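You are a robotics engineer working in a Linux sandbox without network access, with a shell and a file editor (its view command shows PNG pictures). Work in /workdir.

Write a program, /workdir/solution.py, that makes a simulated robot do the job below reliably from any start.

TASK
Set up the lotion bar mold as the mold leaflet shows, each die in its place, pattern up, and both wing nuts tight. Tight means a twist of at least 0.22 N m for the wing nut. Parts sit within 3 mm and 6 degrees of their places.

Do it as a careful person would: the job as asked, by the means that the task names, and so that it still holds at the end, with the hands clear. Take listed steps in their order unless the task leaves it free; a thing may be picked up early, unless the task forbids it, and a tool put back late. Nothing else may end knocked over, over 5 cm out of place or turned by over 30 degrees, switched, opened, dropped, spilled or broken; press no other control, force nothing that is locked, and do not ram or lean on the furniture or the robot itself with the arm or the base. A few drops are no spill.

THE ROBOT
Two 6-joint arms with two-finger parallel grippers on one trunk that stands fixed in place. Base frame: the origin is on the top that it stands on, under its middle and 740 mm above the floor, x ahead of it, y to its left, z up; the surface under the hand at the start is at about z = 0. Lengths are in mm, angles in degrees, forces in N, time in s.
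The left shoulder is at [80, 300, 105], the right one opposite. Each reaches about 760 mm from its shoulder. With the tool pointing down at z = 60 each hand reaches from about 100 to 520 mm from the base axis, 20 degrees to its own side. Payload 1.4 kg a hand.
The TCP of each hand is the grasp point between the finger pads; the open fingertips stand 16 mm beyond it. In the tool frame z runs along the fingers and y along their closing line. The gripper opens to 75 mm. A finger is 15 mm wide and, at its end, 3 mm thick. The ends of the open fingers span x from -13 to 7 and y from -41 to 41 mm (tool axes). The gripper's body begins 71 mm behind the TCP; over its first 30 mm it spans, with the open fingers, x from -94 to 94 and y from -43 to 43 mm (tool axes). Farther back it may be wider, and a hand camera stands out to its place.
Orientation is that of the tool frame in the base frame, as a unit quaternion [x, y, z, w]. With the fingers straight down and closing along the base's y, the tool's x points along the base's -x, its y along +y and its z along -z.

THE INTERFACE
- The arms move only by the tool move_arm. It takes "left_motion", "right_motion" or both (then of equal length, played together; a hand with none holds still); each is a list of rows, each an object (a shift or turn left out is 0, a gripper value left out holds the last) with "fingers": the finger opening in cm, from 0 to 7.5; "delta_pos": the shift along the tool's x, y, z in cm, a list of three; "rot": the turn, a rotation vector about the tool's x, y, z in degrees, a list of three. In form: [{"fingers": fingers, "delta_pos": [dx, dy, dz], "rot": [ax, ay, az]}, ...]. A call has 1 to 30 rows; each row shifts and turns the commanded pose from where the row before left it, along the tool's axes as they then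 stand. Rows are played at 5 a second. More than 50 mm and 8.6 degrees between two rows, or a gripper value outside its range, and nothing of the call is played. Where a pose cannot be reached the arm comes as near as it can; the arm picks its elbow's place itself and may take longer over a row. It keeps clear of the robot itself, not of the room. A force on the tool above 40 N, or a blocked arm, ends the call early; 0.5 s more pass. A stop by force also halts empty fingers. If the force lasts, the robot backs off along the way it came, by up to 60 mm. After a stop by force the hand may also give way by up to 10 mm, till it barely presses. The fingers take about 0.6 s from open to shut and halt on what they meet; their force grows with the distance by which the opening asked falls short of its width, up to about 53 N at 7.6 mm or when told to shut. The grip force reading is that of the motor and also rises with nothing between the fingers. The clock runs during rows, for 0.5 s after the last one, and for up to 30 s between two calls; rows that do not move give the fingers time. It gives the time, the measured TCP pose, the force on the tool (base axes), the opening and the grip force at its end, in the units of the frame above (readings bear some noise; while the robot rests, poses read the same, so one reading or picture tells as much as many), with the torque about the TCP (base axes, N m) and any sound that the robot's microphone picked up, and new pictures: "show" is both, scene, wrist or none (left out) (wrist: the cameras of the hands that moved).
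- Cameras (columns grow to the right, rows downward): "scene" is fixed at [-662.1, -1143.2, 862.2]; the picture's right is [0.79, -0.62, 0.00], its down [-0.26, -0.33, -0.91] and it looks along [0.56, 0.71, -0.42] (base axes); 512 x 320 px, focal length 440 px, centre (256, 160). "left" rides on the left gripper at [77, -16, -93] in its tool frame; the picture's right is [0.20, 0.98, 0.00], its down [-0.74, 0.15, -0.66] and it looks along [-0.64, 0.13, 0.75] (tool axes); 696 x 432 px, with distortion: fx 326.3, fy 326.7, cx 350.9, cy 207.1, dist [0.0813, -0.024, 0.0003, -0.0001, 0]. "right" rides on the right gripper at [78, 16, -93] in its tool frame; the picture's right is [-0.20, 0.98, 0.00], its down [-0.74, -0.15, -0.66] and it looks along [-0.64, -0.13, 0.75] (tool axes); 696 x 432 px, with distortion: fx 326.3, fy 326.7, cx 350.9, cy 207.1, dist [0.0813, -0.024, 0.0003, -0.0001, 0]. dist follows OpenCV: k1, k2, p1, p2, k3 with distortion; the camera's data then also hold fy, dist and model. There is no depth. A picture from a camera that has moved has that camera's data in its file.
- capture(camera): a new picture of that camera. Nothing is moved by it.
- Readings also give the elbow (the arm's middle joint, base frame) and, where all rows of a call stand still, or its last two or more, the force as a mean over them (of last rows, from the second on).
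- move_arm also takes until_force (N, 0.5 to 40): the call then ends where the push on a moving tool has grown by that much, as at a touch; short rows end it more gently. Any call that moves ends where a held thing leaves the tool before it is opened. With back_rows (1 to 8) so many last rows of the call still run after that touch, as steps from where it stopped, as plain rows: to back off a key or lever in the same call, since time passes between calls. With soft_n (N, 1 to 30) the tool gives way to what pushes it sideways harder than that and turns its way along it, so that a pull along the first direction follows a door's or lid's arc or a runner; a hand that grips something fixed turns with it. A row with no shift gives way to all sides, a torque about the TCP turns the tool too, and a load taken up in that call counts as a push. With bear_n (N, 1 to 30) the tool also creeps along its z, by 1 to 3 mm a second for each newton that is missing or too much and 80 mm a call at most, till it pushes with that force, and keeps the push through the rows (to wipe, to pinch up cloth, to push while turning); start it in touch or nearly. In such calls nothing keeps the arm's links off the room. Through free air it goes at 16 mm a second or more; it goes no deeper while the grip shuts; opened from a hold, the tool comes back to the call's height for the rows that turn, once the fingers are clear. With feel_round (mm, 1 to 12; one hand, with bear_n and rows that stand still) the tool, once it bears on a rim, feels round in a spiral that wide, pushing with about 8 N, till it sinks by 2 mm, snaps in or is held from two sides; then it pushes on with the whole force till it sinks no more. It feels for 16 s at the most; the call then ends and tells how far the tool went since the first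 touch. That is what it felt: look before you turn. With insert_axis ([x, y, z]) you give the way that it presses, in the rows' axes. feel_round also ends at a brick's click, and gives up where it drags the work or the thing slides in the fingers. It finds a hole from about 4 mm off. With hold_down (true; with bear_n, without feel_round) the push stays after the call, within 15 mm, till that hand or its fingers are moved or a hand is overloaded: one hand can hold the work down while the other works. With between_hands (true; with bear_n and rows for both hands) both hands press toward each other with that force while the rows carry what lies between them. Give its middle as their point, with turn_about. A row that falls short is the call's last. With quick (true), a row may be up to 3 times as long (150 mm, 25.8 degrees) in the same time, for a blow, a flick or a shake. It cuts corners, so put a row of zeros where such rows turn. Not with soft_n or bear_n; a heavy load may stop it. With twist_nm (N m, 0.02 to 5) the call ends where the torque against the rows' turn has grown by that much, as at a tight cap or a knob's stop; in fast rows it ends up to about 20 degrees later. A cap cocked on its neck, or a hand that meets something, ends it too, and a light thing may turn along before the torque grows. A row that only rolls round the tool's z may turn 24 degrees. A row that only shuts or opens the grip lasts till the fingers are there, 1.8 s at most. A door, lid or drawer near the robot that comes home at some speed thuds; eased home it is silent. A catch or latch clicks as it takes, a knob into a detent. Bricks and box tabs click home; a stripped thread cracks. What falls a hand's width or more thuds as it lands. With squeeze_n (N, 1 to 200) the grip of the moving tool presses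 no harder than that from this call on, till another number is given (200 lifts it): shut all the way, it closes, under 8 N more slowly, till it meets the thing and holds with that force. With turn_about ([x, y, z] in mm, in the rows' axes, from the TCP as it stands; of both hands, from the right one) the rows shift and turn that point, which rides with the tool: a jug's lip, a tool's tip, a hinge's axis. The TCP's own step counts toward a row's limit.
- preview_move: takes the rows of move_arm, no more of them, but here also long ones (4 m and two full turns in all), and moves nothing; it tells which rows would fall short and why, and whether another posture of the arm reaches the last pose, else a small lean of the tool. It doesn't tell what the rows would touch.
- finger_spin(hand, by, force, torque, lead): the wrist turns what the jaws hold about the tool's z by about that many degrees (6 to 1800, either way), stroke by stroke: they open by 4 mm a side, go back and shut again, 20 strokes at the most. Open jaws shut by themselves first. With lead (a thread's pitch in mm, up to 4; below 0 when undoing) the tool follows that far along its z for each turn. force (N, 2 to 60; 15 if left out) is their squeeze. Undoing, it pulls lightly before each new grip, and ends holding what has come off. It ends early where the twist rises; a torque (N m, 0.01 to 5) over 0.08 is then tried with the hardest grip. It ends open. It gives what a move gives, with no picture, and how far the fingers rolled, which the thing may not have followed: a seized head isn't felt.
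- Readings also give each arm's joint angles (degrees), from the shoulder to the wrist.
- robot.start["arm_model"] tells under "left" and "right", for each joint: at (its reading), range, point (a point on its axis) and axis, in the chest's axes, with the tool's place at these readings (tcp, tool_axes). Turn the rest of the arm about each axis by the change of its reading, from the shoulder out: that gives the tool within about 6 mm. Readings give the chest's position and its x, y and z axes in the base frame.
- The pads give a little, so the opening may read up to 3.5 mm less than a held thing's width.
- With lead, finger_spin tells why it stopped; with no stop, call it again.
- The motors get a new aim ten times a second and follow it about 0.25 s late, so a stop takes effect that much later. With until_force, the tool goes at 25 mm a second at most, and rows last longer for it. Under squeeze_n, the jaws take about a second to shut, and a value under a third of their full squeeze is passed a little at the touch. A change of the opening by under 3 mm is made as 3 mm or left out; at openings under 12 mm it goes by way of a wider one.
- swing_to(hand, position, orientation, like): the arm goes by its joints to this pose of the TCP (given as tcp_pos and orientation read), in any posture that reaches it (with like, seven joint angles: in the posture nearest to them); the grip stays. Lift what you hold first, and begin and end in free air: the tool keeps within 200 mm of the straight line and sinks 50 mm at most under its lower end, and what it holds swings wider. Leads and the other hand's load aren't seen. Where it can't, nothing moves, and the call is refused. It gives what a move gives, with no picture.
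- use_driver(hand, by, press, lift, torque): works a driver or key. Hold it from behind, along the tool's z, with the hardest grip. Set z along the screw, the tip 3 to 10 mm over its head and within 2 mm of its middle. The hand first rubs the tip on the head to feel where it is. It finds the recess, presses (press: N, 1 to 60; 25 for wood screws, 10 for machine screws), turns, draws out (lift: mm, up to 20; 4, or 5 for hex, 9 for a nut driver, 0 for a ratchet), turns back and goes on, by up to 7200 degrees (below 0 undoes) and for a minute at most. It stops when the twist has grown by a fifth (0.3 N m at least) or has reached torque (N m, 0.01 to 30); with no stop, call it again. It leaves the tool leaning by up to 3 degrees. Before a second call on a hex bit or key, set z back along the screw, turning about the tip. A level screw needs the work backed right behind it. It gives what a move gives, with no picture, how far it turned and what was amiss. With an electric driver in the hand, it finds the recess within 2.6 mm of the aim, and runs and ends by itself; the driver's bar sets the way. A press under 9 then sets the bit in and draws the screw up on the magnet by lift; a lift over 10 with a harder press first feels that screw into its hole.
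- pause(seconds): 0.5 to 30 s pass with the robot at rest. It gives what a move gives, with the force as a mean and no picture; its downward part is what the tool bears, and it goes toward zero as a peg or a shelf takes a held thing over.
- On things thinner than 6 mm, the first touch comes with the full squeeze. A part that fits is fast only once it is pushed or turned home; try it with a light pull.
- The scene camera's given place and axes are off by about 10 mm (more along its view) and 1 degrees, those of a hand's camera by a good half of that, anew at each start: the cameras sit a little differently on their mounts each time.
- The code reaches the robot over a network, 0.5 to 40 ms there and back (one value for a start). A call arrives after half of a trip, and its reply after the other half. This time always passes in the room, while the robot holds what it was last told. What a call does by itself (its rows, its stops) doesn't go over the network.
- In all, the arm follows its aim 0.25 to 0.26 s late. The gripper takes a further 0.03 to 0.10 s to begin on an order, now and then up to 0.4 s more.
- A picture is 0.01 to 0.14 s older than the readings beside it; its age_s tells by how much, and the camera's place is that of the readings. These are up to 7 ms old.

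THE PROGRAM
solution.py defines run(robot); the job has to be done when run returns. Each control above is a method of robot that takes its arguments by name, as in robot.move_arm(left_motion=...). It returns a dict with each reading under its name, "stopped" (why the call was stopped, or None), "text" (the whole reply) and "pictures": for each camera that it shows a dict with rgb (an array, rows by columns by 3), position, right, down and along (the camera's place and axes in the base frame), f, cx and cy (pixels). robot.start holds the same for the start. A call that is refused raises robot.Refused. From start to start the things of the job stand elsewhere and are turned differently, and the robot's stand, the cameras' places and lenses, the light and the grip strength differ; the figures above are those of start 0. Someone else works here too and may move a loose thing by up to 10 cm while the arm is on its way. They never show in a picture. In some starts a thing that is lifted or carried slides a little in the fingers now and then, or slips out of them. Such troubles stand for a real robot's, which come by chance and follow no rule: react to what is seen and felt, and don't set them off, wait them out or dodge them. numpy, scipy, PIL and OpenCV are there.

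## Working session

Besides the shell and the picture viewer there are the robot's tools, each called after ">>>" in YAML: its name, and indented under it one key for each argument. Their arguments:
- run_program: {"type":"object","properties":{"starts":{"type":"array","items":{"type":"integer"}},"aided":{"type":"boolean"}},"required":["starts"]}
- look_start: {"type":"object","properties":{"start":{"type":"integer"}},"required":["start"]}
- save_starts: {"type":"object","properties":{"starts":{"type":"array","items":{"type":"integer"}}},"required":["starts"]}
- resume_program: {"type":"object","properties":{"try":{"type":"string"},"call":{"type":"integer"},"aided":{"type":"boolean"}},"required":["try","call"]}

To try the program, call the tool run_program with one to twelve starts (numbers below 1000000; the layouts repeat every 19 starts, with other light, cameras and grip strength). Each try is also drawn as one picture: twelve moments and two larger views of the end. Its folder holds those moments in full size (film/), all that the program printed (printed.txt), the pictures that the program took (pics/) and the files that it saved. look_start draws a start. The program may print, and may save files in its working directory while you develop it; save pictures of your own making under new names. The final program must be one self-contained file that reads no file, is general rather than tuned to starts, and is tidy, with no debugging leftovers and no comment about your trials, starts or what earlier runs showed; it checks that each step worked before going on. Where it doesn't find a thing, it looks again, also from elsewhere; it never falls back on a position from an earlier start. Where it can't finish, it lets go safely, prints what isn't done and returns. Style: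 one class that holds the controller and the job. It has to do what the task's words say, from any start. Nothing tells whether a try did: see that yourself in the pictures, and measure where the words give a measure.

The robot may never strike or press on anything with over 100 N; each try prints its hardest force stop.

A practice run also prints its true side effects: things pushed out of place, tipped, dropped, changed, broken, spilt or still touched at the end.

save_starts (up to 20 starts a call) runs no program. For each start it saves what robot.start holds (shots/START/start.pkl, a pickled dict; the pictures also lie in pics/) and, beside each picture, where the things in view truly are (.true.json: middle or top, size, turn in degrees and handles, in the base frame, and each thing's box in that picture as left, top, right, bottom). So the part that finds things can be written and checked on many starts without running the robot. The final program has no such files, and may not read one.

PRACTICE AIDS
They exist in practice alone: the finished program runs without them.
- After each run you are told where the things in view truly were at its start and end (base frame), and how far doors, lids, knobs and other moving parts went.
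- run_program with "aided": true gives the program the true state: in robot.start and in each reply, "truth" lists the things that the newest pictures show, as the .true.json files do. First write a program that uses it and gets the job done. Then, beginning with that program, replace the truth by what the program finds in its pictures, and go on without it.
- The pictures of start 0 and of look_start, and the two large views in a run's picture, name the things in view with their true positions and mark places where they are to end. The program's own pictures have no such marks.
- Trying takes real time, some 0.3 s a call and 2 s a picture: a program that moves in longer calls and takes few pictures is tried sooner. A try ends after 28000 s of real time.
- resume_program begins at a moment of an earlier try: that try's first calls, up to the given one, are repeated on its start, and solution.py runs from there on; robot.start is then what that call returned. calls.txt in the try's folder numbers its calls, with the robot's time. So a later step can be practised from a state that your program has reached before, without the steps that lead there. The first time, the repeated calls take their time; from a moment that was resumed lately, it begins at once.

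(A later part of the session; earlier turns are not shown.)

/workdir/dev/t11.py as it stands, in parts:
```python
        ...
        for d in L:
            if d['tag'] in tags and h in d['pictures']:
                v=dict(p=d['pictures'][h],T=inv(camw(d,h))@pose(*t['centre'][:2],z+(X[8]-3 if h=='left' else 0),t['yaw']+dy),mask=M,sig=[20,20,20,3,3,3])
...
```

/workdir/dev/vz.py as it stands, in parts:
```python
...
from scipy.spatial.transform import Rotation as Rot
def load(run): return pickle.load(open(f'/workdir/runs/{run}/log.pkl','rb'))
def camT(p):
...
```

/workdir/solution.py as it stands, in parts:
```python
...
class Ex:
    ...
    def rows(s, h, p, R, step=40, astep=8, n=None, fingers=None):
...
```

View /workdir/g.png

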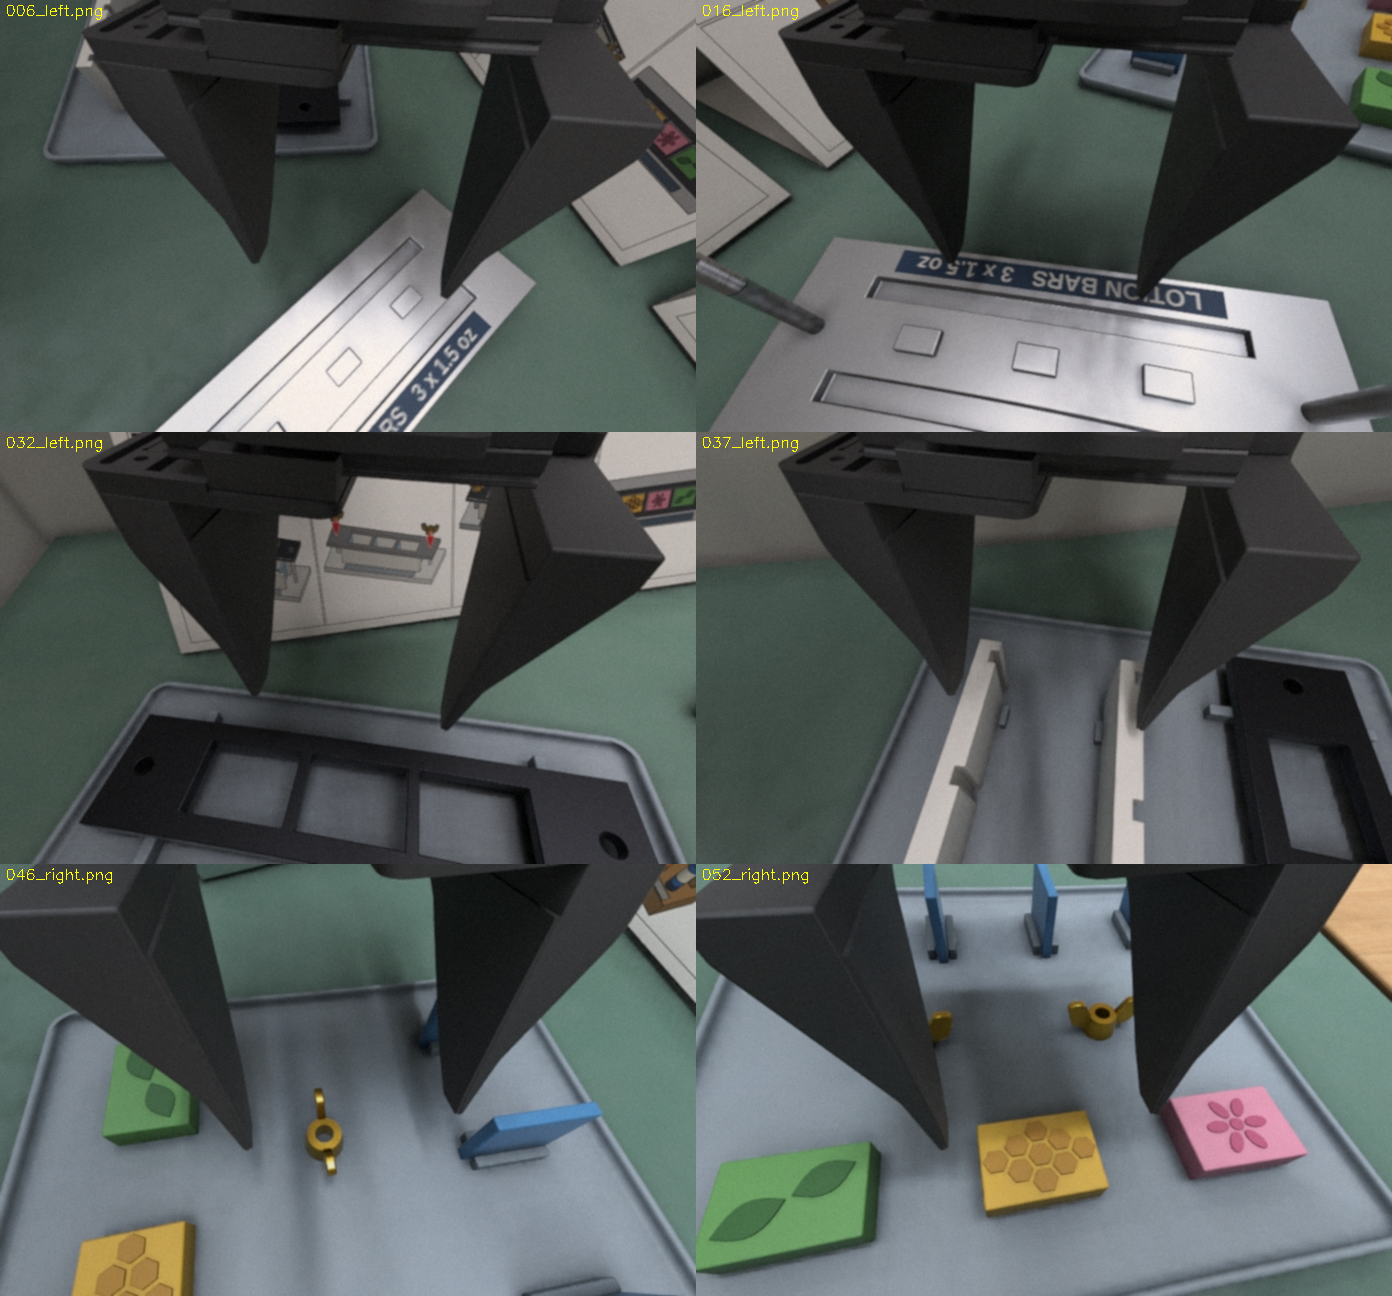

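```bash
cd /workdir; df -h . | tail -1; mkdir -p src; cat > src/a_geo.py <<'E'
"""Sets up the lotion bar mold: dies, walls, dividers, clamp frame and wing nuts.

The right hand brings the small parts within reach of the left hand, which assembles.
Everything is found with the hand cameras, by fitting box models to the pictures.
Poses are 4 x 4 matrices; lengths are in mm and angles in degrees.
"""
from itertools import product
from types import SimpleNamespace

import cv2
import numpy as np
from numpy.linalg import inv, norm
from scipy.optimize import least_squares
from scipy.spatial.transform import Rotation

LEFT, RIGHT = 'left', 'right'


# ---------------------------------------------------------------- poses

def pose(x=0.0, y=0.0, z=0.0, yaw=0.0):
    c, s = np.cos(np.radians(yaw)), np.sin(np.radians(yaw))
    return np.array([[c, -s, 0, x], [s, c, 0, y], [0, 0, 1, z], [0, 0, 0, 1]])


def exp_pose(step):
    """The pose of a shift and a rotation vector."""
    T = np.eye(4)
    T[:3, :3] = cv2.Rodrigues(np.radians(np.array(step[3:], float)))[0]
    T[:3, 3] = step[:3]
    return T


def log_pose(T):
    return np.r_[T[:3, 3], Rotation.from_matrix(T[:3, :3]).as_rotvec(degrees=True)]


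def tilt(x=0.0, y=0.0):
    return exp_pose([0, 0, 0, x, y, 0])


def apply(T, points):
    return np.asarray(points, float) @ T[:3, :3].T + T[:3, 3]


def yaw_of(T):
    return np.degrees(np.arctan2(T[1, 0], T[0, 0]))


def wrap(angle, period=360):
    return (angle + period / 2) % period - period / 2


def level(T, z=None):
    """The pose with its tilt taken out, and at height z if that is given."""
    return pose(T[0, 3], T[1, 3], T[2, 3] if z is None else z, yaw_of(T))


def apart(A, B):
    return norm(A[:2, 3] - B[:2, 3])


DOWN = np.diag([-1.0, 1.0, -1.0, 1.0])  # the tool with its fingers down, facing +x


# ---------------------------------------------------------------- the arms

ARM_BASE = {LEFT: np.array([60.0, 300.0, 105.0]), RIGHT: np.array([60.0, -300.0, 105.0])}
MIRROR = {LEFT: -1, RIGHT: 1}
SHOULDER, UPPER_ARM, FOREARM, WRIST_LINK, ELBOW_BEND = 20.0, 264.0, 252.2, 74.2, np.radians(13.76)
WRIST_TO_TCP = np.array([44.4, 0.0, 166.0])
JOINT_MIN = np.array([-148.0, -88, 2, -88, 2, -118])
JOINT_MAX = np.array([173.0, 118, 175, 88, 178, 118])


def forward_kinematics(hand, joints):
    pan, lift, elbow, bend, swing, roll = np.radians(joints)
    side = MIRROR[hand]
    out = np.array([np.cos(pan), side * np.sin(pan), 0])
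    across = np.array([-out[1], out[0], 0])

    def ray(angle):
        return np.sin(angle) * out + [0, 0, np.cos(angle)]

    total = lift + elbow + bend
    wrist = (ARM_BASE[hand] + SHOULDER * out + UPPER_ARM * ray(lift)
             + FOREARM * ray(lift + elbow - ELBOW_BEND) + WRIST_LINK * ray(total))
    z = np.sin(swing) * ray(total) + side * np.cos(swing) * across
    ahead = ray(total - np.pi / 2)
    x = -np.cos(roll) * ahead - side * np.sin(roll) * np.cross(z, ahead)
    T = np.eye(4)
    T[:3, :3] = np.c_[x, np.cross(z, x), z]
    T[:3, 3] = wrist + T[:3, :3] @ WRIST_TO_TCP
    return T


def inverse_kinematics(hand, T):
    """Joint angles for a tool pose; beyond reach the elbow comes out straight."""
    side = MIRROR[hand]
    wrist = apply(T, -WRIST_TO_TCP) - ARM_BASE[hand]
    pan = np.arctan2(wrist[1], wrist[0])
    out = np.array([np.cos(pan), np.sin(pan), 0])
    x, z = T[:3, 0], T[:3, 2]
    total = np.arctan2(z @ out, z[2]) % (2 * np.pi)
    swing = np.arccos(np.clip(side * (z[1] * out[0] - z[0] * out[1]), -1, 1))
    r = norm(wrist[:2]) - SHOULDER - WRIST_LINK * np.sin(total)
    h = wrist[2] - WRIST_LINK * np.cos(total)
    fold = np.arccos(np.clip((r * r + h * h - UPPER_ARM ** 2 - FOREARM ** 2) / (2 * UPPER_ARM * FOREARM), -1, 1))
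    lift = np.arctan2(r, h) - np.arctan2(FOREARM * np.sin(fold), UPPER_ARM + FOREARM * np.cos(fold))
    elbow = fold + ELBOW_BEND
    ahead = -np.cos(total) * out + [0, 0, np.sin(total)]
    roll = np.arctan2(np.cross(x, ahead) @ z, -ahead @ x)
    return np.degrees([side * pan, lift, elbow, total - lift - elbow, swing, side * roll])


def joint_margin(joints):
    """Degrees left to the nearest joint limit or to a stretched elbow."""
    return min((joints - JOINT_MIN).min(), (JOINT_MAX - joints).min(), joints[2] - 25)


def polar_pose(hand, azimuth, radius, z, pitch=0.0, roll=0.0):
    """A tool pose told from the foot of the arm; pitch tips the fingers outward."""
    return (pose(*ARM_BASE[hand][:2], 0, azimuth) @ pose(radius, 0, z) @ tilt(y=-pitch)
            @ pose(yaw=roll) @ DOWN)

E
cat > dev/hook.py <<'E'

# ======== dev hooks
import pickle as _pk, time as _time
class Tap:
    """logs every call and reply"""
    def __init__(s, robot):
        s._r = robot; s.start = robot.start; s.Refused = robot.Refused; s.n = 0; s.tag = ''; s.extra = None
        s.f = open('log.pk', 'wb'); s.put('start', {}, robot.start)
    def put(s, name, kw, rep):
        d = {k: v for k, v in rep.items() if k not in ('pictures', 'arm_model')}
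        d['pictures'] = {c: {**p, 'rgb': cv2.imencode('.png', p['rgb'])[1]} for c, p in rep.get('pictures', {}).items() if c != 'scene'}
        d.update(call=name, kw=kw, n=s.n, tag=s.tag); _pk.dump(d, s.f); s.f.flush()
    def __getattr__(s, name):
        def f(**kw):
            rep = getattr(s._r, name)(**kw); s.n += 1; s.put(name, kw, rep); return rep
        return f
E
cat > dev/dv.py <<'E'
import pickle,cv2,numpy as np,glob,sys
np.set_printoptions(suppress=True,linewidth=170,precision=2)
def logs(run):
    out=[]
    with open(f'/workdir/runs/{run}/log.pk','rb') as f:
        while True:
            try: out.append(pickle.load(f))
            except EOFError: return out
def dec(d):
    d=dict(d); d['pictures']={c:{**p,'rgb':cv2.imdecode(p['rgb'],1) if p['rgb'].ndim<3 else p['rgb']} for c,p in d['pictures'].items()}; return d
def save(f,im): cv2.imwrite(f,np.ascontiguousarray(im[:,:,::-1]))
def sheet(ims,cols,f='/workdir/g.png',sc=1,flip=True,labels=None):
    ims=[np.ascontiguousarray(i[::-1,::-1] if flip else i) for i in ims]
    if sc!=1: ims=[cv2.resize(i,None,fx=sc,fy=sc,interpolation=cv2.INTER_AREA if sc<1 else cv2.INTER_CUBIC) for i in ims]
    for i,l in zip(ims,labels or []): cv2.putText(i,str(l),(4,14),0,.45,(255,255,0),1)
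    h=max(i.shape[0] for i in ims); w=max(i.shape[1] for i in ims)
    ims=[cv2.copyMakeBorder(i,0,h-i.shape[0],0,w-i.shape[1],0) for i in ims]
    while len(ims)%cols: ims.append(ims[0]*0)
    save(f,np.vstack([np.hstack(ims[i:i+cols]) for i in range(0,len(ims),cols)]))
def runs(pre): return sorted((p.split('/')[-1] for p in glob.glob(f'/workdir/runs/{pre}_*')),key=lambda s:int(s.split('start')[1]))
E
cd src; python3 - <<'E'
from a_geo import *
rng=np.random.default_rng(0)
for h in(LEFT,RIGHT):
    e=0
    for i in range(200):
        q=np.array([0,25,72,70,90,0])+rng.normal(size=6)*[30,15,15,10,15,50]
        e=max(e,abs(wrap(inverse_kinematics(h,forward_kinematics(h,q))-q)).max())
    print(e,forward_kinematics(h,[0.2,24.9,72.5,82.8,89.8,.3]).round(2)[:3].tolist())
for p in(0,10,20,30):
  for roll in (0,90):
    print(p,roll,[(z,[r for r in range(60,600,10) if joint_margin(inverse_kinematics(LEFT,polar_pose(LEFT,0,r,z,p,roll)))>3][::-1][:1]) for z in(30,60,100,120,150,170,190,220,250)])
print([(r,inverse_kinematics(LEFT,polar_pose(LEFT,0,r,30)).round()) for r in(80,120,160,200)])
E
python3 - <<'E'
import json,glob,numpy as np,pickle
for s in range(19):
    T={}
    for f in glob.glob(f'/workdir/shots/{s}/pics/*.true.json'):
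        for t in json.load(open(f))['things']: T[t['name']]=t
    print(s,[(n[5:9],*map(int,T[n]['centre'][:2]),int(T[n]['yaw'])) for n in('mold plate','mold die tray','mold wall tray','mold leaflet') if n in T],[(*map(int,t['centre'][:2]),int(t['yaw'])) for n,t in T.items() if 'leaflet' in n and 'mold' not in n])
E
```

```text
/dev/vda        252G  1.9G   80G   3% /
8.526512829121202e-14 [[-1.0, -0.0, -0.0, 396.56], [-0.0, 1.0, -0.0, 298.01], [0.0, -0.0, -1.0, 132.36]]
1.7053025658242404e-13 [[-1.0, 0.0, -0.0, 396.56], [0.0, 1.0, 0.0, -298.01], [0.0, 0.0, -1.0, 132.36]]
0 0 [(30, [450]), (60, [430]), (100, [400]), (120, [370]), (150, [310]), (170, []), (190, []), (220, []), (250, [])]
0 90 [(30, [490]), (60, [470]), (100, [440]), (120, [410]), (150, [360]), (170, []), (190, []), (220, []), (250, [])]
10 0 [(30, [500]), (60, [480]), (100, [460]), (120, [450]), (150, [410]), (170, [380]), (190, [340]), (220, []), (250, [])]
10 90 [(30, [540]), (60, [530]), (100, [510]), (120, [490]), (150, [460]), (170, [440]), (190, [400]), (220, []), (250, [])]
20 0 [(30, [540]), (60, [530]), (100, [510]), (120, [500]), (150, [480]), (170, [470]), (190, [440]), (220, [400]), (250, [])]
20 90 [(30, [580]), (60, [570]), (100, [560]), (120, [550]), (150, [530]), (170, [520]), (190, [500]), (220, [460]), (250, [400])]
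30 0 [(30, [580]), (60, [570]), (100, [560]), (120, [550]), (150, [530]), (170, [520]), (190, [500]), (220, [480]), (250, [440])]
30 90 [(30, [590]), (60, [590]), (100, [590]), (120, [590]), (150, [580]), (170, [570]), (190, [550]), (220, [530]), (250, [500])]
[(80, array([ -0., -32., 149.,  63.,  90.,  -0.])), (120, array([ -0., -21., 144.,  57.,  90.,  -0.])), (160, array([ -0., -11., 136.,  54.,  90.,  -0.])), (200, array([ -0.,  -2., 128.,  53.,  90.,  -0.]))]
0 [('plat', 310, 244, -21), ('die ', 319, -153, -74), ('wall', 330, 552, -112), ('leaf', 625, 495, -90)] [(637, -20, -90), (637, -620, -90)]
1 [('plat', 293, 201, 55), ('die ', 309, -118, -85), ('wall', 375, 537, -86), ('leaf', 637, 430, -90)] [(637, -20, -90), (637, -620, -90)]
2 [('plat', 371, 74, 169), ('die ', 315, -223, -104), ('wall', 334, 429, -91), ('leaf', 629, 339, -90)] []
3 [('plat', 334, 129, 22), ('die ', 299, -237, -89), ('wall', 340, 454, -108), ('leaf', 637, 330, -90)] []
4 [('plat', 338, 135, -155), ('die ', 348, -193, -78), ('wall', 333, 466, -68), ('leaf', 637, 330, -90)] []
5 [('plat', 314, 98, 47), ('die ', 320, -205, -87), ('wall', 338, 411, -90), ('leaf', 600, 336, -90)] []
6 [('plat', 291, 124, 19), ('die ', 285, -253, -94), ('wall', 279, 448, -88), ('leaf', 575, 326, -91)] []
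7 [('plat', 291, 100, -97), ('die ', 317, -220, -84), ('wall', 357, 454, -103), ('leaf', 637, 330, -90)] []
8 [('plat', 266, 131, -144), ('die ', 334, -209, -104), ('wall', 362, 454, -102), ('leaf', 636, 345, -90)] []
9 [('plat', 359, 164, 27), ('die ', 336, -144, -74), ('wall', 356, 479, -84), ('leaf', 627, 374, -92)] []
10 [('plat', 377, 133, 34), ('die ', 317, -188, -94), ('wall', 305, 504, -91), ('leaf', 637, 380, -90)] []
11 [('plat', 337, 156, -158), ('die ', 337, -224, -109), ('wall', 308, 439, -102), ('leaf', 599, 395, -92)] [(637, -120, -90)]
12 [('plat', 371, 174, -164), ('die ', 345, -104, -99), ('wall', 324, 564, -117), ('leaf', 625, 458, -89)] [(637, -20, -90)]
13 [('plat', 342, 95, -39), ('die ', 329, -219, -86), ('wall', 329, 456, -75), ('leaf', 623, 322, -88)] []
14 [('plat', 319, 139, -145), ('die ', 359, -142, -91), ('wall', 311, 448, -73), ('leaf', 605, 450, -89)] [(637, -70, -90)]
15 [('plat', 321, 138, -158), ('die ', 340, -245, -101), ('wall', 325, 452, -94), ('leaf', 597, 361, -91)] [(637, -120, -90)]
16 [('plat', 295, 107, 170), ('die ', 362, -248, -99), ('wall', 365, 419, -91), ('leaf', 623, 330, -89)] []
17 [('plat', 358, 201, -64), ('die ', 323, -111, -91), ('wall', 301, 555, -105), ('leaf', 615, 459, -88)] []
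18 [('plat', 321, 110, -157), ('die ', 326, -168, -93), ('wall', 341, 408, -100), ('leaf', 630, 339, -89)] []
```

```bash
cd /workdir; ls src dev/hook.py dev/dv.py; cat > dev/d1.py <<'E'

class Ex:
    def __init__(s, robot):
        s.robot = robot; s.reply = robot.start
        s.aim = {h: s.read(h) for h in (LEFT, RIGHT)}
    def read(s, h):
        T = np.eye(4); T[:3, :3] = Rotation.from_quat(s.reply[h + '_orientation']).as_matrix(); T[:3, 3] = s.reply[h + '_tcp_pos']; return T
    def path(s, h, T, n=None):
        A = s.aim[h]; q0, q1 = inverse_kinematics(h, A), inverse_kinematics(h, T)
        if joint_margin(q1) < 0: print('unreach', h, q1.round())
        n = n or int(max(1, np.ceil(max(apart(A, T) / 35, abs(A[2, 3] - T[2, 3]) / 30, abs(q1 - q0)[[0, 5]].sum() / 7, norm(log_pose(inv(A) @ T)[3:]) / 7))))
        out = []
        for t in np.linspace(0, 1, n + 1)[1:]:
            P = forward_kinematics(h, q0 + t * (q1 - q0)); P[2, 3] = A[2, 3] + t * (T[2, 3] - A[2, 3]); out.append(P)
        return out
    def go(s, tag='', fingers=None, **tg):
        n = max(len(s.path(h, T)) for h, T in tg.items()); rows = {}
        for h, T in tg.items():
            P = [s.aim[h]] + s.path(h, T, n); st = [log_pose(inv(a) @ b) for a, b in zip(P, P[1:])] + [np.zeros(6)]
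            rows[h] = [dict(delta_pos=(v[:3] / 10).tolist(), rot=v[3:].tolist(), **({} if fingers is None else {'fingers': fingers / 10})) for v in st]; s.aim[h] = T
        s.robot.tag = tag
        for i in range(0, n + 1, 30):
            s.reply = s.robot.move_arm(**{h + '_motion': r[i:i + 30] for h, r in rows.items()}, show='wrist' if tag and i + 30 >= n + 1 else 'none')
            odd = [k for k in s.reply if ' hand' in k or 'reach' in k]
            if s.reply['stopped'] or odd:
                print(tag, s.reply['stopped'], odd); s.aim = {h: s.read(h) for h in s.aim}; break

def run(robot):
    robot = Tap(robot); e = Ex(robot); T = {}
    def note():
        for t in e.reply.get('truth', []):
            l = T.setdefault(t['name'], [])
            if all(norm(np.subtract(t['centre'], o['centre'])) > 20 for o in l): l.append(t)
    note()
    for l, r in (((-35, 330, 190, 14), (10, 330, 190, 14)), ((-35, 210, 180, 6), (10, 210, 180, 6)), ((35, 210, 180, 6), (45, 210, 180, 6)), ((35, 330, 190, 14), (45, 330, 190, 14))):
        e.go('survey', left=polar_pose(LEFT, *l), right=polar_pose(RIGHT, *r)); note()
    def at(h, t, z, dyaw=0, back=0, side=0, pitch=0, flip=False):
        c = [pose(*t['centre'][:2], z, t['yaw'] + dyaw + k) @ pose(back, side) @ tilt(y=-pitch) @ DOWN for k in (0, 180)]
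        c.sort(key=lambda P: abs(inverse_kinematics(h, P)[5]))
        return c[0]
    def polar(h, t, dr, z, pitch, roll, daz=0):
        d = np.array(t['centre'][:2]) - ARM_BASE[h][:2]
        return polar_pose(h, np.degrees(np.arctan2(d[1], d[0])) + daz, norm(d) + dr, z, pitch, roll)
    W, F, P = T['grooved side wall'], T['clamp frame'][0], T['mold plate'][0]
    D, N = T['divider'], T['wing nut']; die = [T[k + ' die'][0] for k in ('leaf', 'honeycomb', 'flower')]
    e.go('near', left=at(LEFT, F, 85, 90, pitch=4), right=at(RIGHT, D[0], 90, 90))
    e.go('near', left=at(LEFT, W[0], 95, 90), right=at(RIGHT, D[-1], 85, 90))
    e.go('near', left=at(LEFT, W[0], 85, 0), right=at(RIGHT, N[0], 75, 0))
    e.go('near', left=at(LEFT, W[-1], 85, 0), right=at(RIGHT, die[0], 70, 0))
    e.go('', left=polar_pose(LEFT, 0, 300, 140), right=polar_pose(RIGHT, 20, 230, 110))
    for dr, z, pitch, roll in ((0, 135, 4, 0), (-20, 130, 2, 80), (-20, 130, 2, -80), (-60, 190, 18, 0)):
        e.go('cal', left=polar(LEFT, P, dr, z, pitch, roll), right=polar(RIGHT, die[1], dr + 20, z - 40, pitch, roll))
    e.go('shut', fingers=0, left=polar(LEFT, P, 0, 135, 4, 0), right=polar_pose(RIGHT, 70, 330, 130))
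E
cat src/a_geo.py dev/hook.py dev/d1.py > solution.py; python3 -c "import solution"
```

```text
dev/dv.py
dev/hook.py

src:
a_geo.py
```

>>> run_program:
  starts: [19,21,26]
  aided: true

```text
start 19: the program ran to its end; ended at 36 s after 14 calls; force stops 0; side effects: none; picture: runs/007_start19/film.png
truly, at the start (base frame, mm): mold plate middle [310.0, 244.0, 43.0], turned -21.0 degrees; honeycomb die middle [242.0, -175.0, 12.0], turned -74.0 degrees; flower die middle [266.0, -259.0, 12.0], turned -74.0 degrees; leaf die middle [218.0, -90.0, 12.0], turned -74.0 degrees; grooved side wall middle [251.0, 583.0, 28.0], turned -112.0 degrees; grooved side wall middle [316.0, 557.0, 28.0], turned -112.0 degrees; divider middle [369.0, -36.0, 25.0], turned -74.0 degrees; divider middle [387.0, -99.0, 25.0], turned -74.0 degrees; divider middle [405.0, -163.0, 25.0], turned -74.0 degrees; divider middle [423.0, -226.0, 25.0], turned -74.0 degrees; clamp frame middle [400.0, 523.0, 19.0], turned -112.0 degrees; mold die tray middle [319.0, -153.0, 7.0], turned -74.0 degrees; mold wall tray middle [330.0, 552.0, 8.0], turned -112.0 degrees; mold leaflet middle [625.0, 495.0, 133.0], turned -90.0 degrees; stick leaflet middle [637.0, -20.0, 133.0], turned -90.0 degrees; box leaflet middle [637.0, -620.0, 133.0], turned -90.0 degrees
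truly, at the end (base frame, mm): mold plate middle [310.0, 244.0, 43.0], turned -21.0 degrees; leaf die middle [218.0, -90.0, 12.0], turned -74.0 degrees; grooved side wall middle [251.0, 583.0, 28.0], turned -112.0 degrees; grooved side wall middle [316.0, 557.0, 28.0], turned -112.0 degrees; divider middle [369.0, -36.0, 25.0], turned -74.0 degrees; divider middle [387.0, -99.0, 25.0], turned -74.0 degrees; divider middle [405.0, -163.0, 25.0], turned -74.0 degrees; divider middle [423.0, -226.0, 25.0], turned -74.0 degrees; clamp frame middle [400.0, 523.0, 19.0], turned -112.0 degrees; wing nut middle [300.0, -106.0, 16.0], turned -74.0 degrees; mold die tray middle [319.0, -153.0, 7.0], turned -74.0 degrees; mold wall tray middle [330.0, 552.0, 8.0], turned -112.0 degrees; mold leaflet middle [625.0, 495.0, 133.0], turned -90.0 degrees; stick leaflet middle [637.0, -20.0, 133.0], turned -90.0 degrees

start 21: the program ran to its end; ended at 37 s after 14 calls; force stops 0; side effects: none; picture: runs/007_start21/film.png
truly, at the start (base frame, mm): mold plate middle [371.0, 74.0, 43.0], turned 169.0 degrees; honeycomb die middle [238.0, -203.0, 12.0], turned -104.0 degrees; flower die middle [216.0, -288.0, 12.0], turned -104.0 degrees; leaf die middle [259.0, -118.0, 12.0], turned -104.0 degrees; grooved side wall middle [249.0, 430.0, 28.0], turned -91.0 degrees; grooved side wall middle [319.0, 429.0, 28.0], turned -91.0 degrees; divider middle [417.0, -147.0, 25.0], turned -104.0 degrees; divider middle [401.0, -211.0, 25.0], turned -104.0 degrees; divider middle [384.0, -275.0, 25.0], turned -104.0 degrees; divider middle [368.0, -339.0, 25.0], turned -104.0 degrees; clamp frame middle [409.0, 427.0, 19.0], turned -91.0 degrees; wing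 nut middle [323.0, -173.0, 16.0], turned -104.0 degrees; wing nut middle [298.0, -270.0, 16.0], turned -104.0 degrees; mold die tray middle [315.0, -223.0, 7.0], turned -104.0 degrees; mold wall tray middle [334.0, 429.0, 8.0], turned -91.0 degrees; mold leaflet middle [629.0, 339.0, 133.0], turned -90.0 degrees
truly, at the end (base frame, mm): mold plate middle [371.0, 74.0, 43.0], turned 169.0 degrees; leaf die middle [259.0, -118.0, 12.0], turned -104.0 degrees; grooved side wall middle [249.0, 430.0, 28.0], turned -91.0 degrees; grooved side wall middle [319.0, 429.0, 28.0], turned -91.0 degrees; divider middle [417.0, -147.0, 25.0], turned -104.0 degrees; divider middle [401.0, -211.0, 25.0], turned -104.0 degrees; divider middle [384.0, -275.0, 25.0], turned -104.0 degrees; divider middle [368.0, -339.0, 25.0], turned -104.0 degrees; clamp frame middle [409.0, 427.0, 19.0], turned -91.0 degrees; wing nut middle [323.0, -173.0, 16.0], turned -104.0 degrees; wing nut middle [298.0, -270.0, 16.0], turned -104.0 degrees; mold die tray middle [315.0, -223.0, 7.0], turned -104.0 degrees; stick leaflet middle [637.0, -120.0, 133.0], turned -90.0 degrees; mold leaflet middle [629.0, 339.0, 133.0], turned -90.0 degrees; mold wall tray middle [334.0, 429.0, 8.0], turned -91.0 degrees

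start 26: the program ran to its end; ended at 37 s after 14 calls; force stops 0; side effects: none; picture: runs/007_start26/film.png
truly, at the start (base frame, mm): mold plate middle [291.0, 100.0, 43.0], turned -97.0 degrees; honeycomb die middle [237.0, -229.0, 12.0], turned -84.0 degrees; flower die middle [247.0, -317.0, 12.0], turned -84.0 degrees; leaf die middle [227.0, -142.0, 12.0], turned -84.0 degrees; grooved side wall middle [274.0, 474.0, 28.0], turned -103.0 degrees; grooved side wall middle [342.0, 458.0, 28.0], turned -103.0 degrees; divider middle [385.0, -113.0, 25.0], turned -84.0 degrees; divider middle [392.0, -179.0, 25.0], turned -84.0 degrees; divider middle [400.0, -244.0, 25.0], turned -84.0 degrees; divider middle [407.0, -310.0, 25.0], turned -84.0 degrees; clamp frame middle [430.0, 437.0, 19.0], turned -103.0 degrees; wing nut middle [306.0, -171.0, 16.0], turned -84.0 degrees; wing nut middle [317.0, -271.0, 16.0], turned -84.0 degrees; mold die tray middle [317.0, -220.0, 7.0], turned -84.0 degrees; mold wall tray middle [357.0, 454.0, 8.0], turned -103.0 degrees; mold leaflet middle [637.0, 330.0, 133.0], turned -90.0 degrees
truly, at the end (base frame, mm): mold plate middle [291.0, 100.0, 43.0], turned -97.0 degrees; honeycomb die middle [237.0, -229.0, 12.0], turned -84.0 degrees; flower die middle [247.0, -317.0, 12.0], turned -84.0 degrees; leaf die middle [227.0, -142.0, 12.0], turned -84.0 degrees; grooved side wall middle [274.0, 474.0, 28.0], turned -103.0 degrees; grooved side wall middle [342.0, 458.0, 28.0], turned -103.0 degrees; divider middle [385.0, -113.0, 25.0], turned -84.0 degrees; divider middle [392.0, -179.0, 25.0], turned -84.0 degrees; divider middle [400.0, -244.0, 25.0], turned -84.0 degrees; divider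 middle [407.0, -310.0, 25.0], turned -84.0 degrees; clamp frame middle [430.0, 437.0, 19.0], turned -103.0 degrees; wing nut middle [306.0, -171.0, 16.0], turned -84.0 degrees; wing nut middle [317.0, -271.0, 16.0], turned -84.0 degrees; mold die tray middle [317.0, -220.0, 7.0], turned -84.0 degrees; mold wall tray middle [357.0, 454.0, 8.0], turned -103.0 degrees; stick leaflet middle [637.0, -120.0, 133.0], turned -90.0 degrees
shut None ['right hand out of reach, approached as far as the arm can']
```

```bash
cd /workdir/dev; python3 - <<'E'
from dv import *
L=[dec(d) for d in logs('007_start21') if d['pictures'] and d['tag']]
sheet([d['pictures'][h]['rgb'] for h in('left','right') for d in L[:8]],4,sc=.6)
E
```

```text
(no output)
```

View /workdir/g.png

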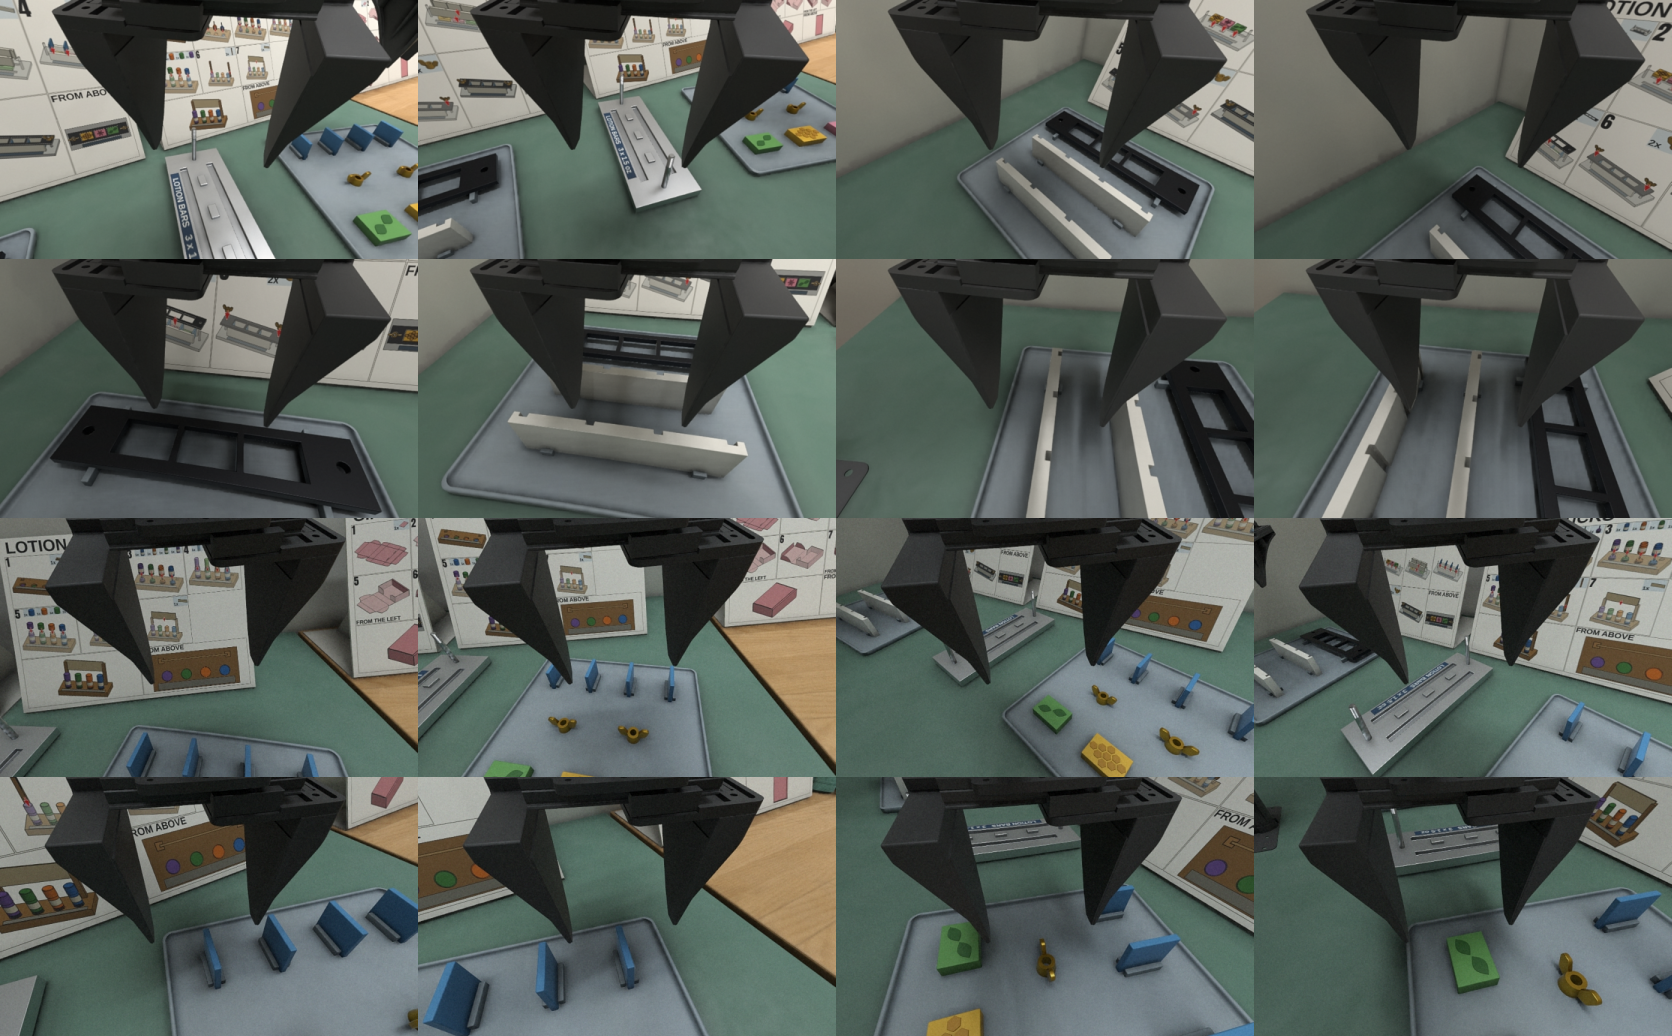

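```bash
cd /workdir; python3 - <<'E'
s=open('dev/d1.py').read()
s=s.replace("(((-35, 330, 190, 14), (10, 330, 190, 14)), ((-35, 210, 180, 6), (10, 210, 180, 6)), ((35, 210, 180, 6), (45, 210, 180, 6)), ((35, 330, 190, 14), (45, 330, 190, 14)))",
"(((-30, 240, 175, 5), (15, 250, 175, 5)), ((-65, 180, 175, 5), (50, 210, 175, 5)), ((-30, 140, 175, 5), (40, 120, 175, 5)), ((35, 140, 175, 5), (0, 120, 175, 5)), ((35, 240, 175, 5), (0, 200, 175, 5)))")
s=s.replace("right=polar_pose(RIGHT, 70, 330, 130)","right=polar_pose(RIGHT, 40, 250, 130)")
open('dev/d1.py','w').write(s)
E
cat src/a_geo.py dev/hook.py dev/d1.py > solution.py
```

```text
(no output)
```

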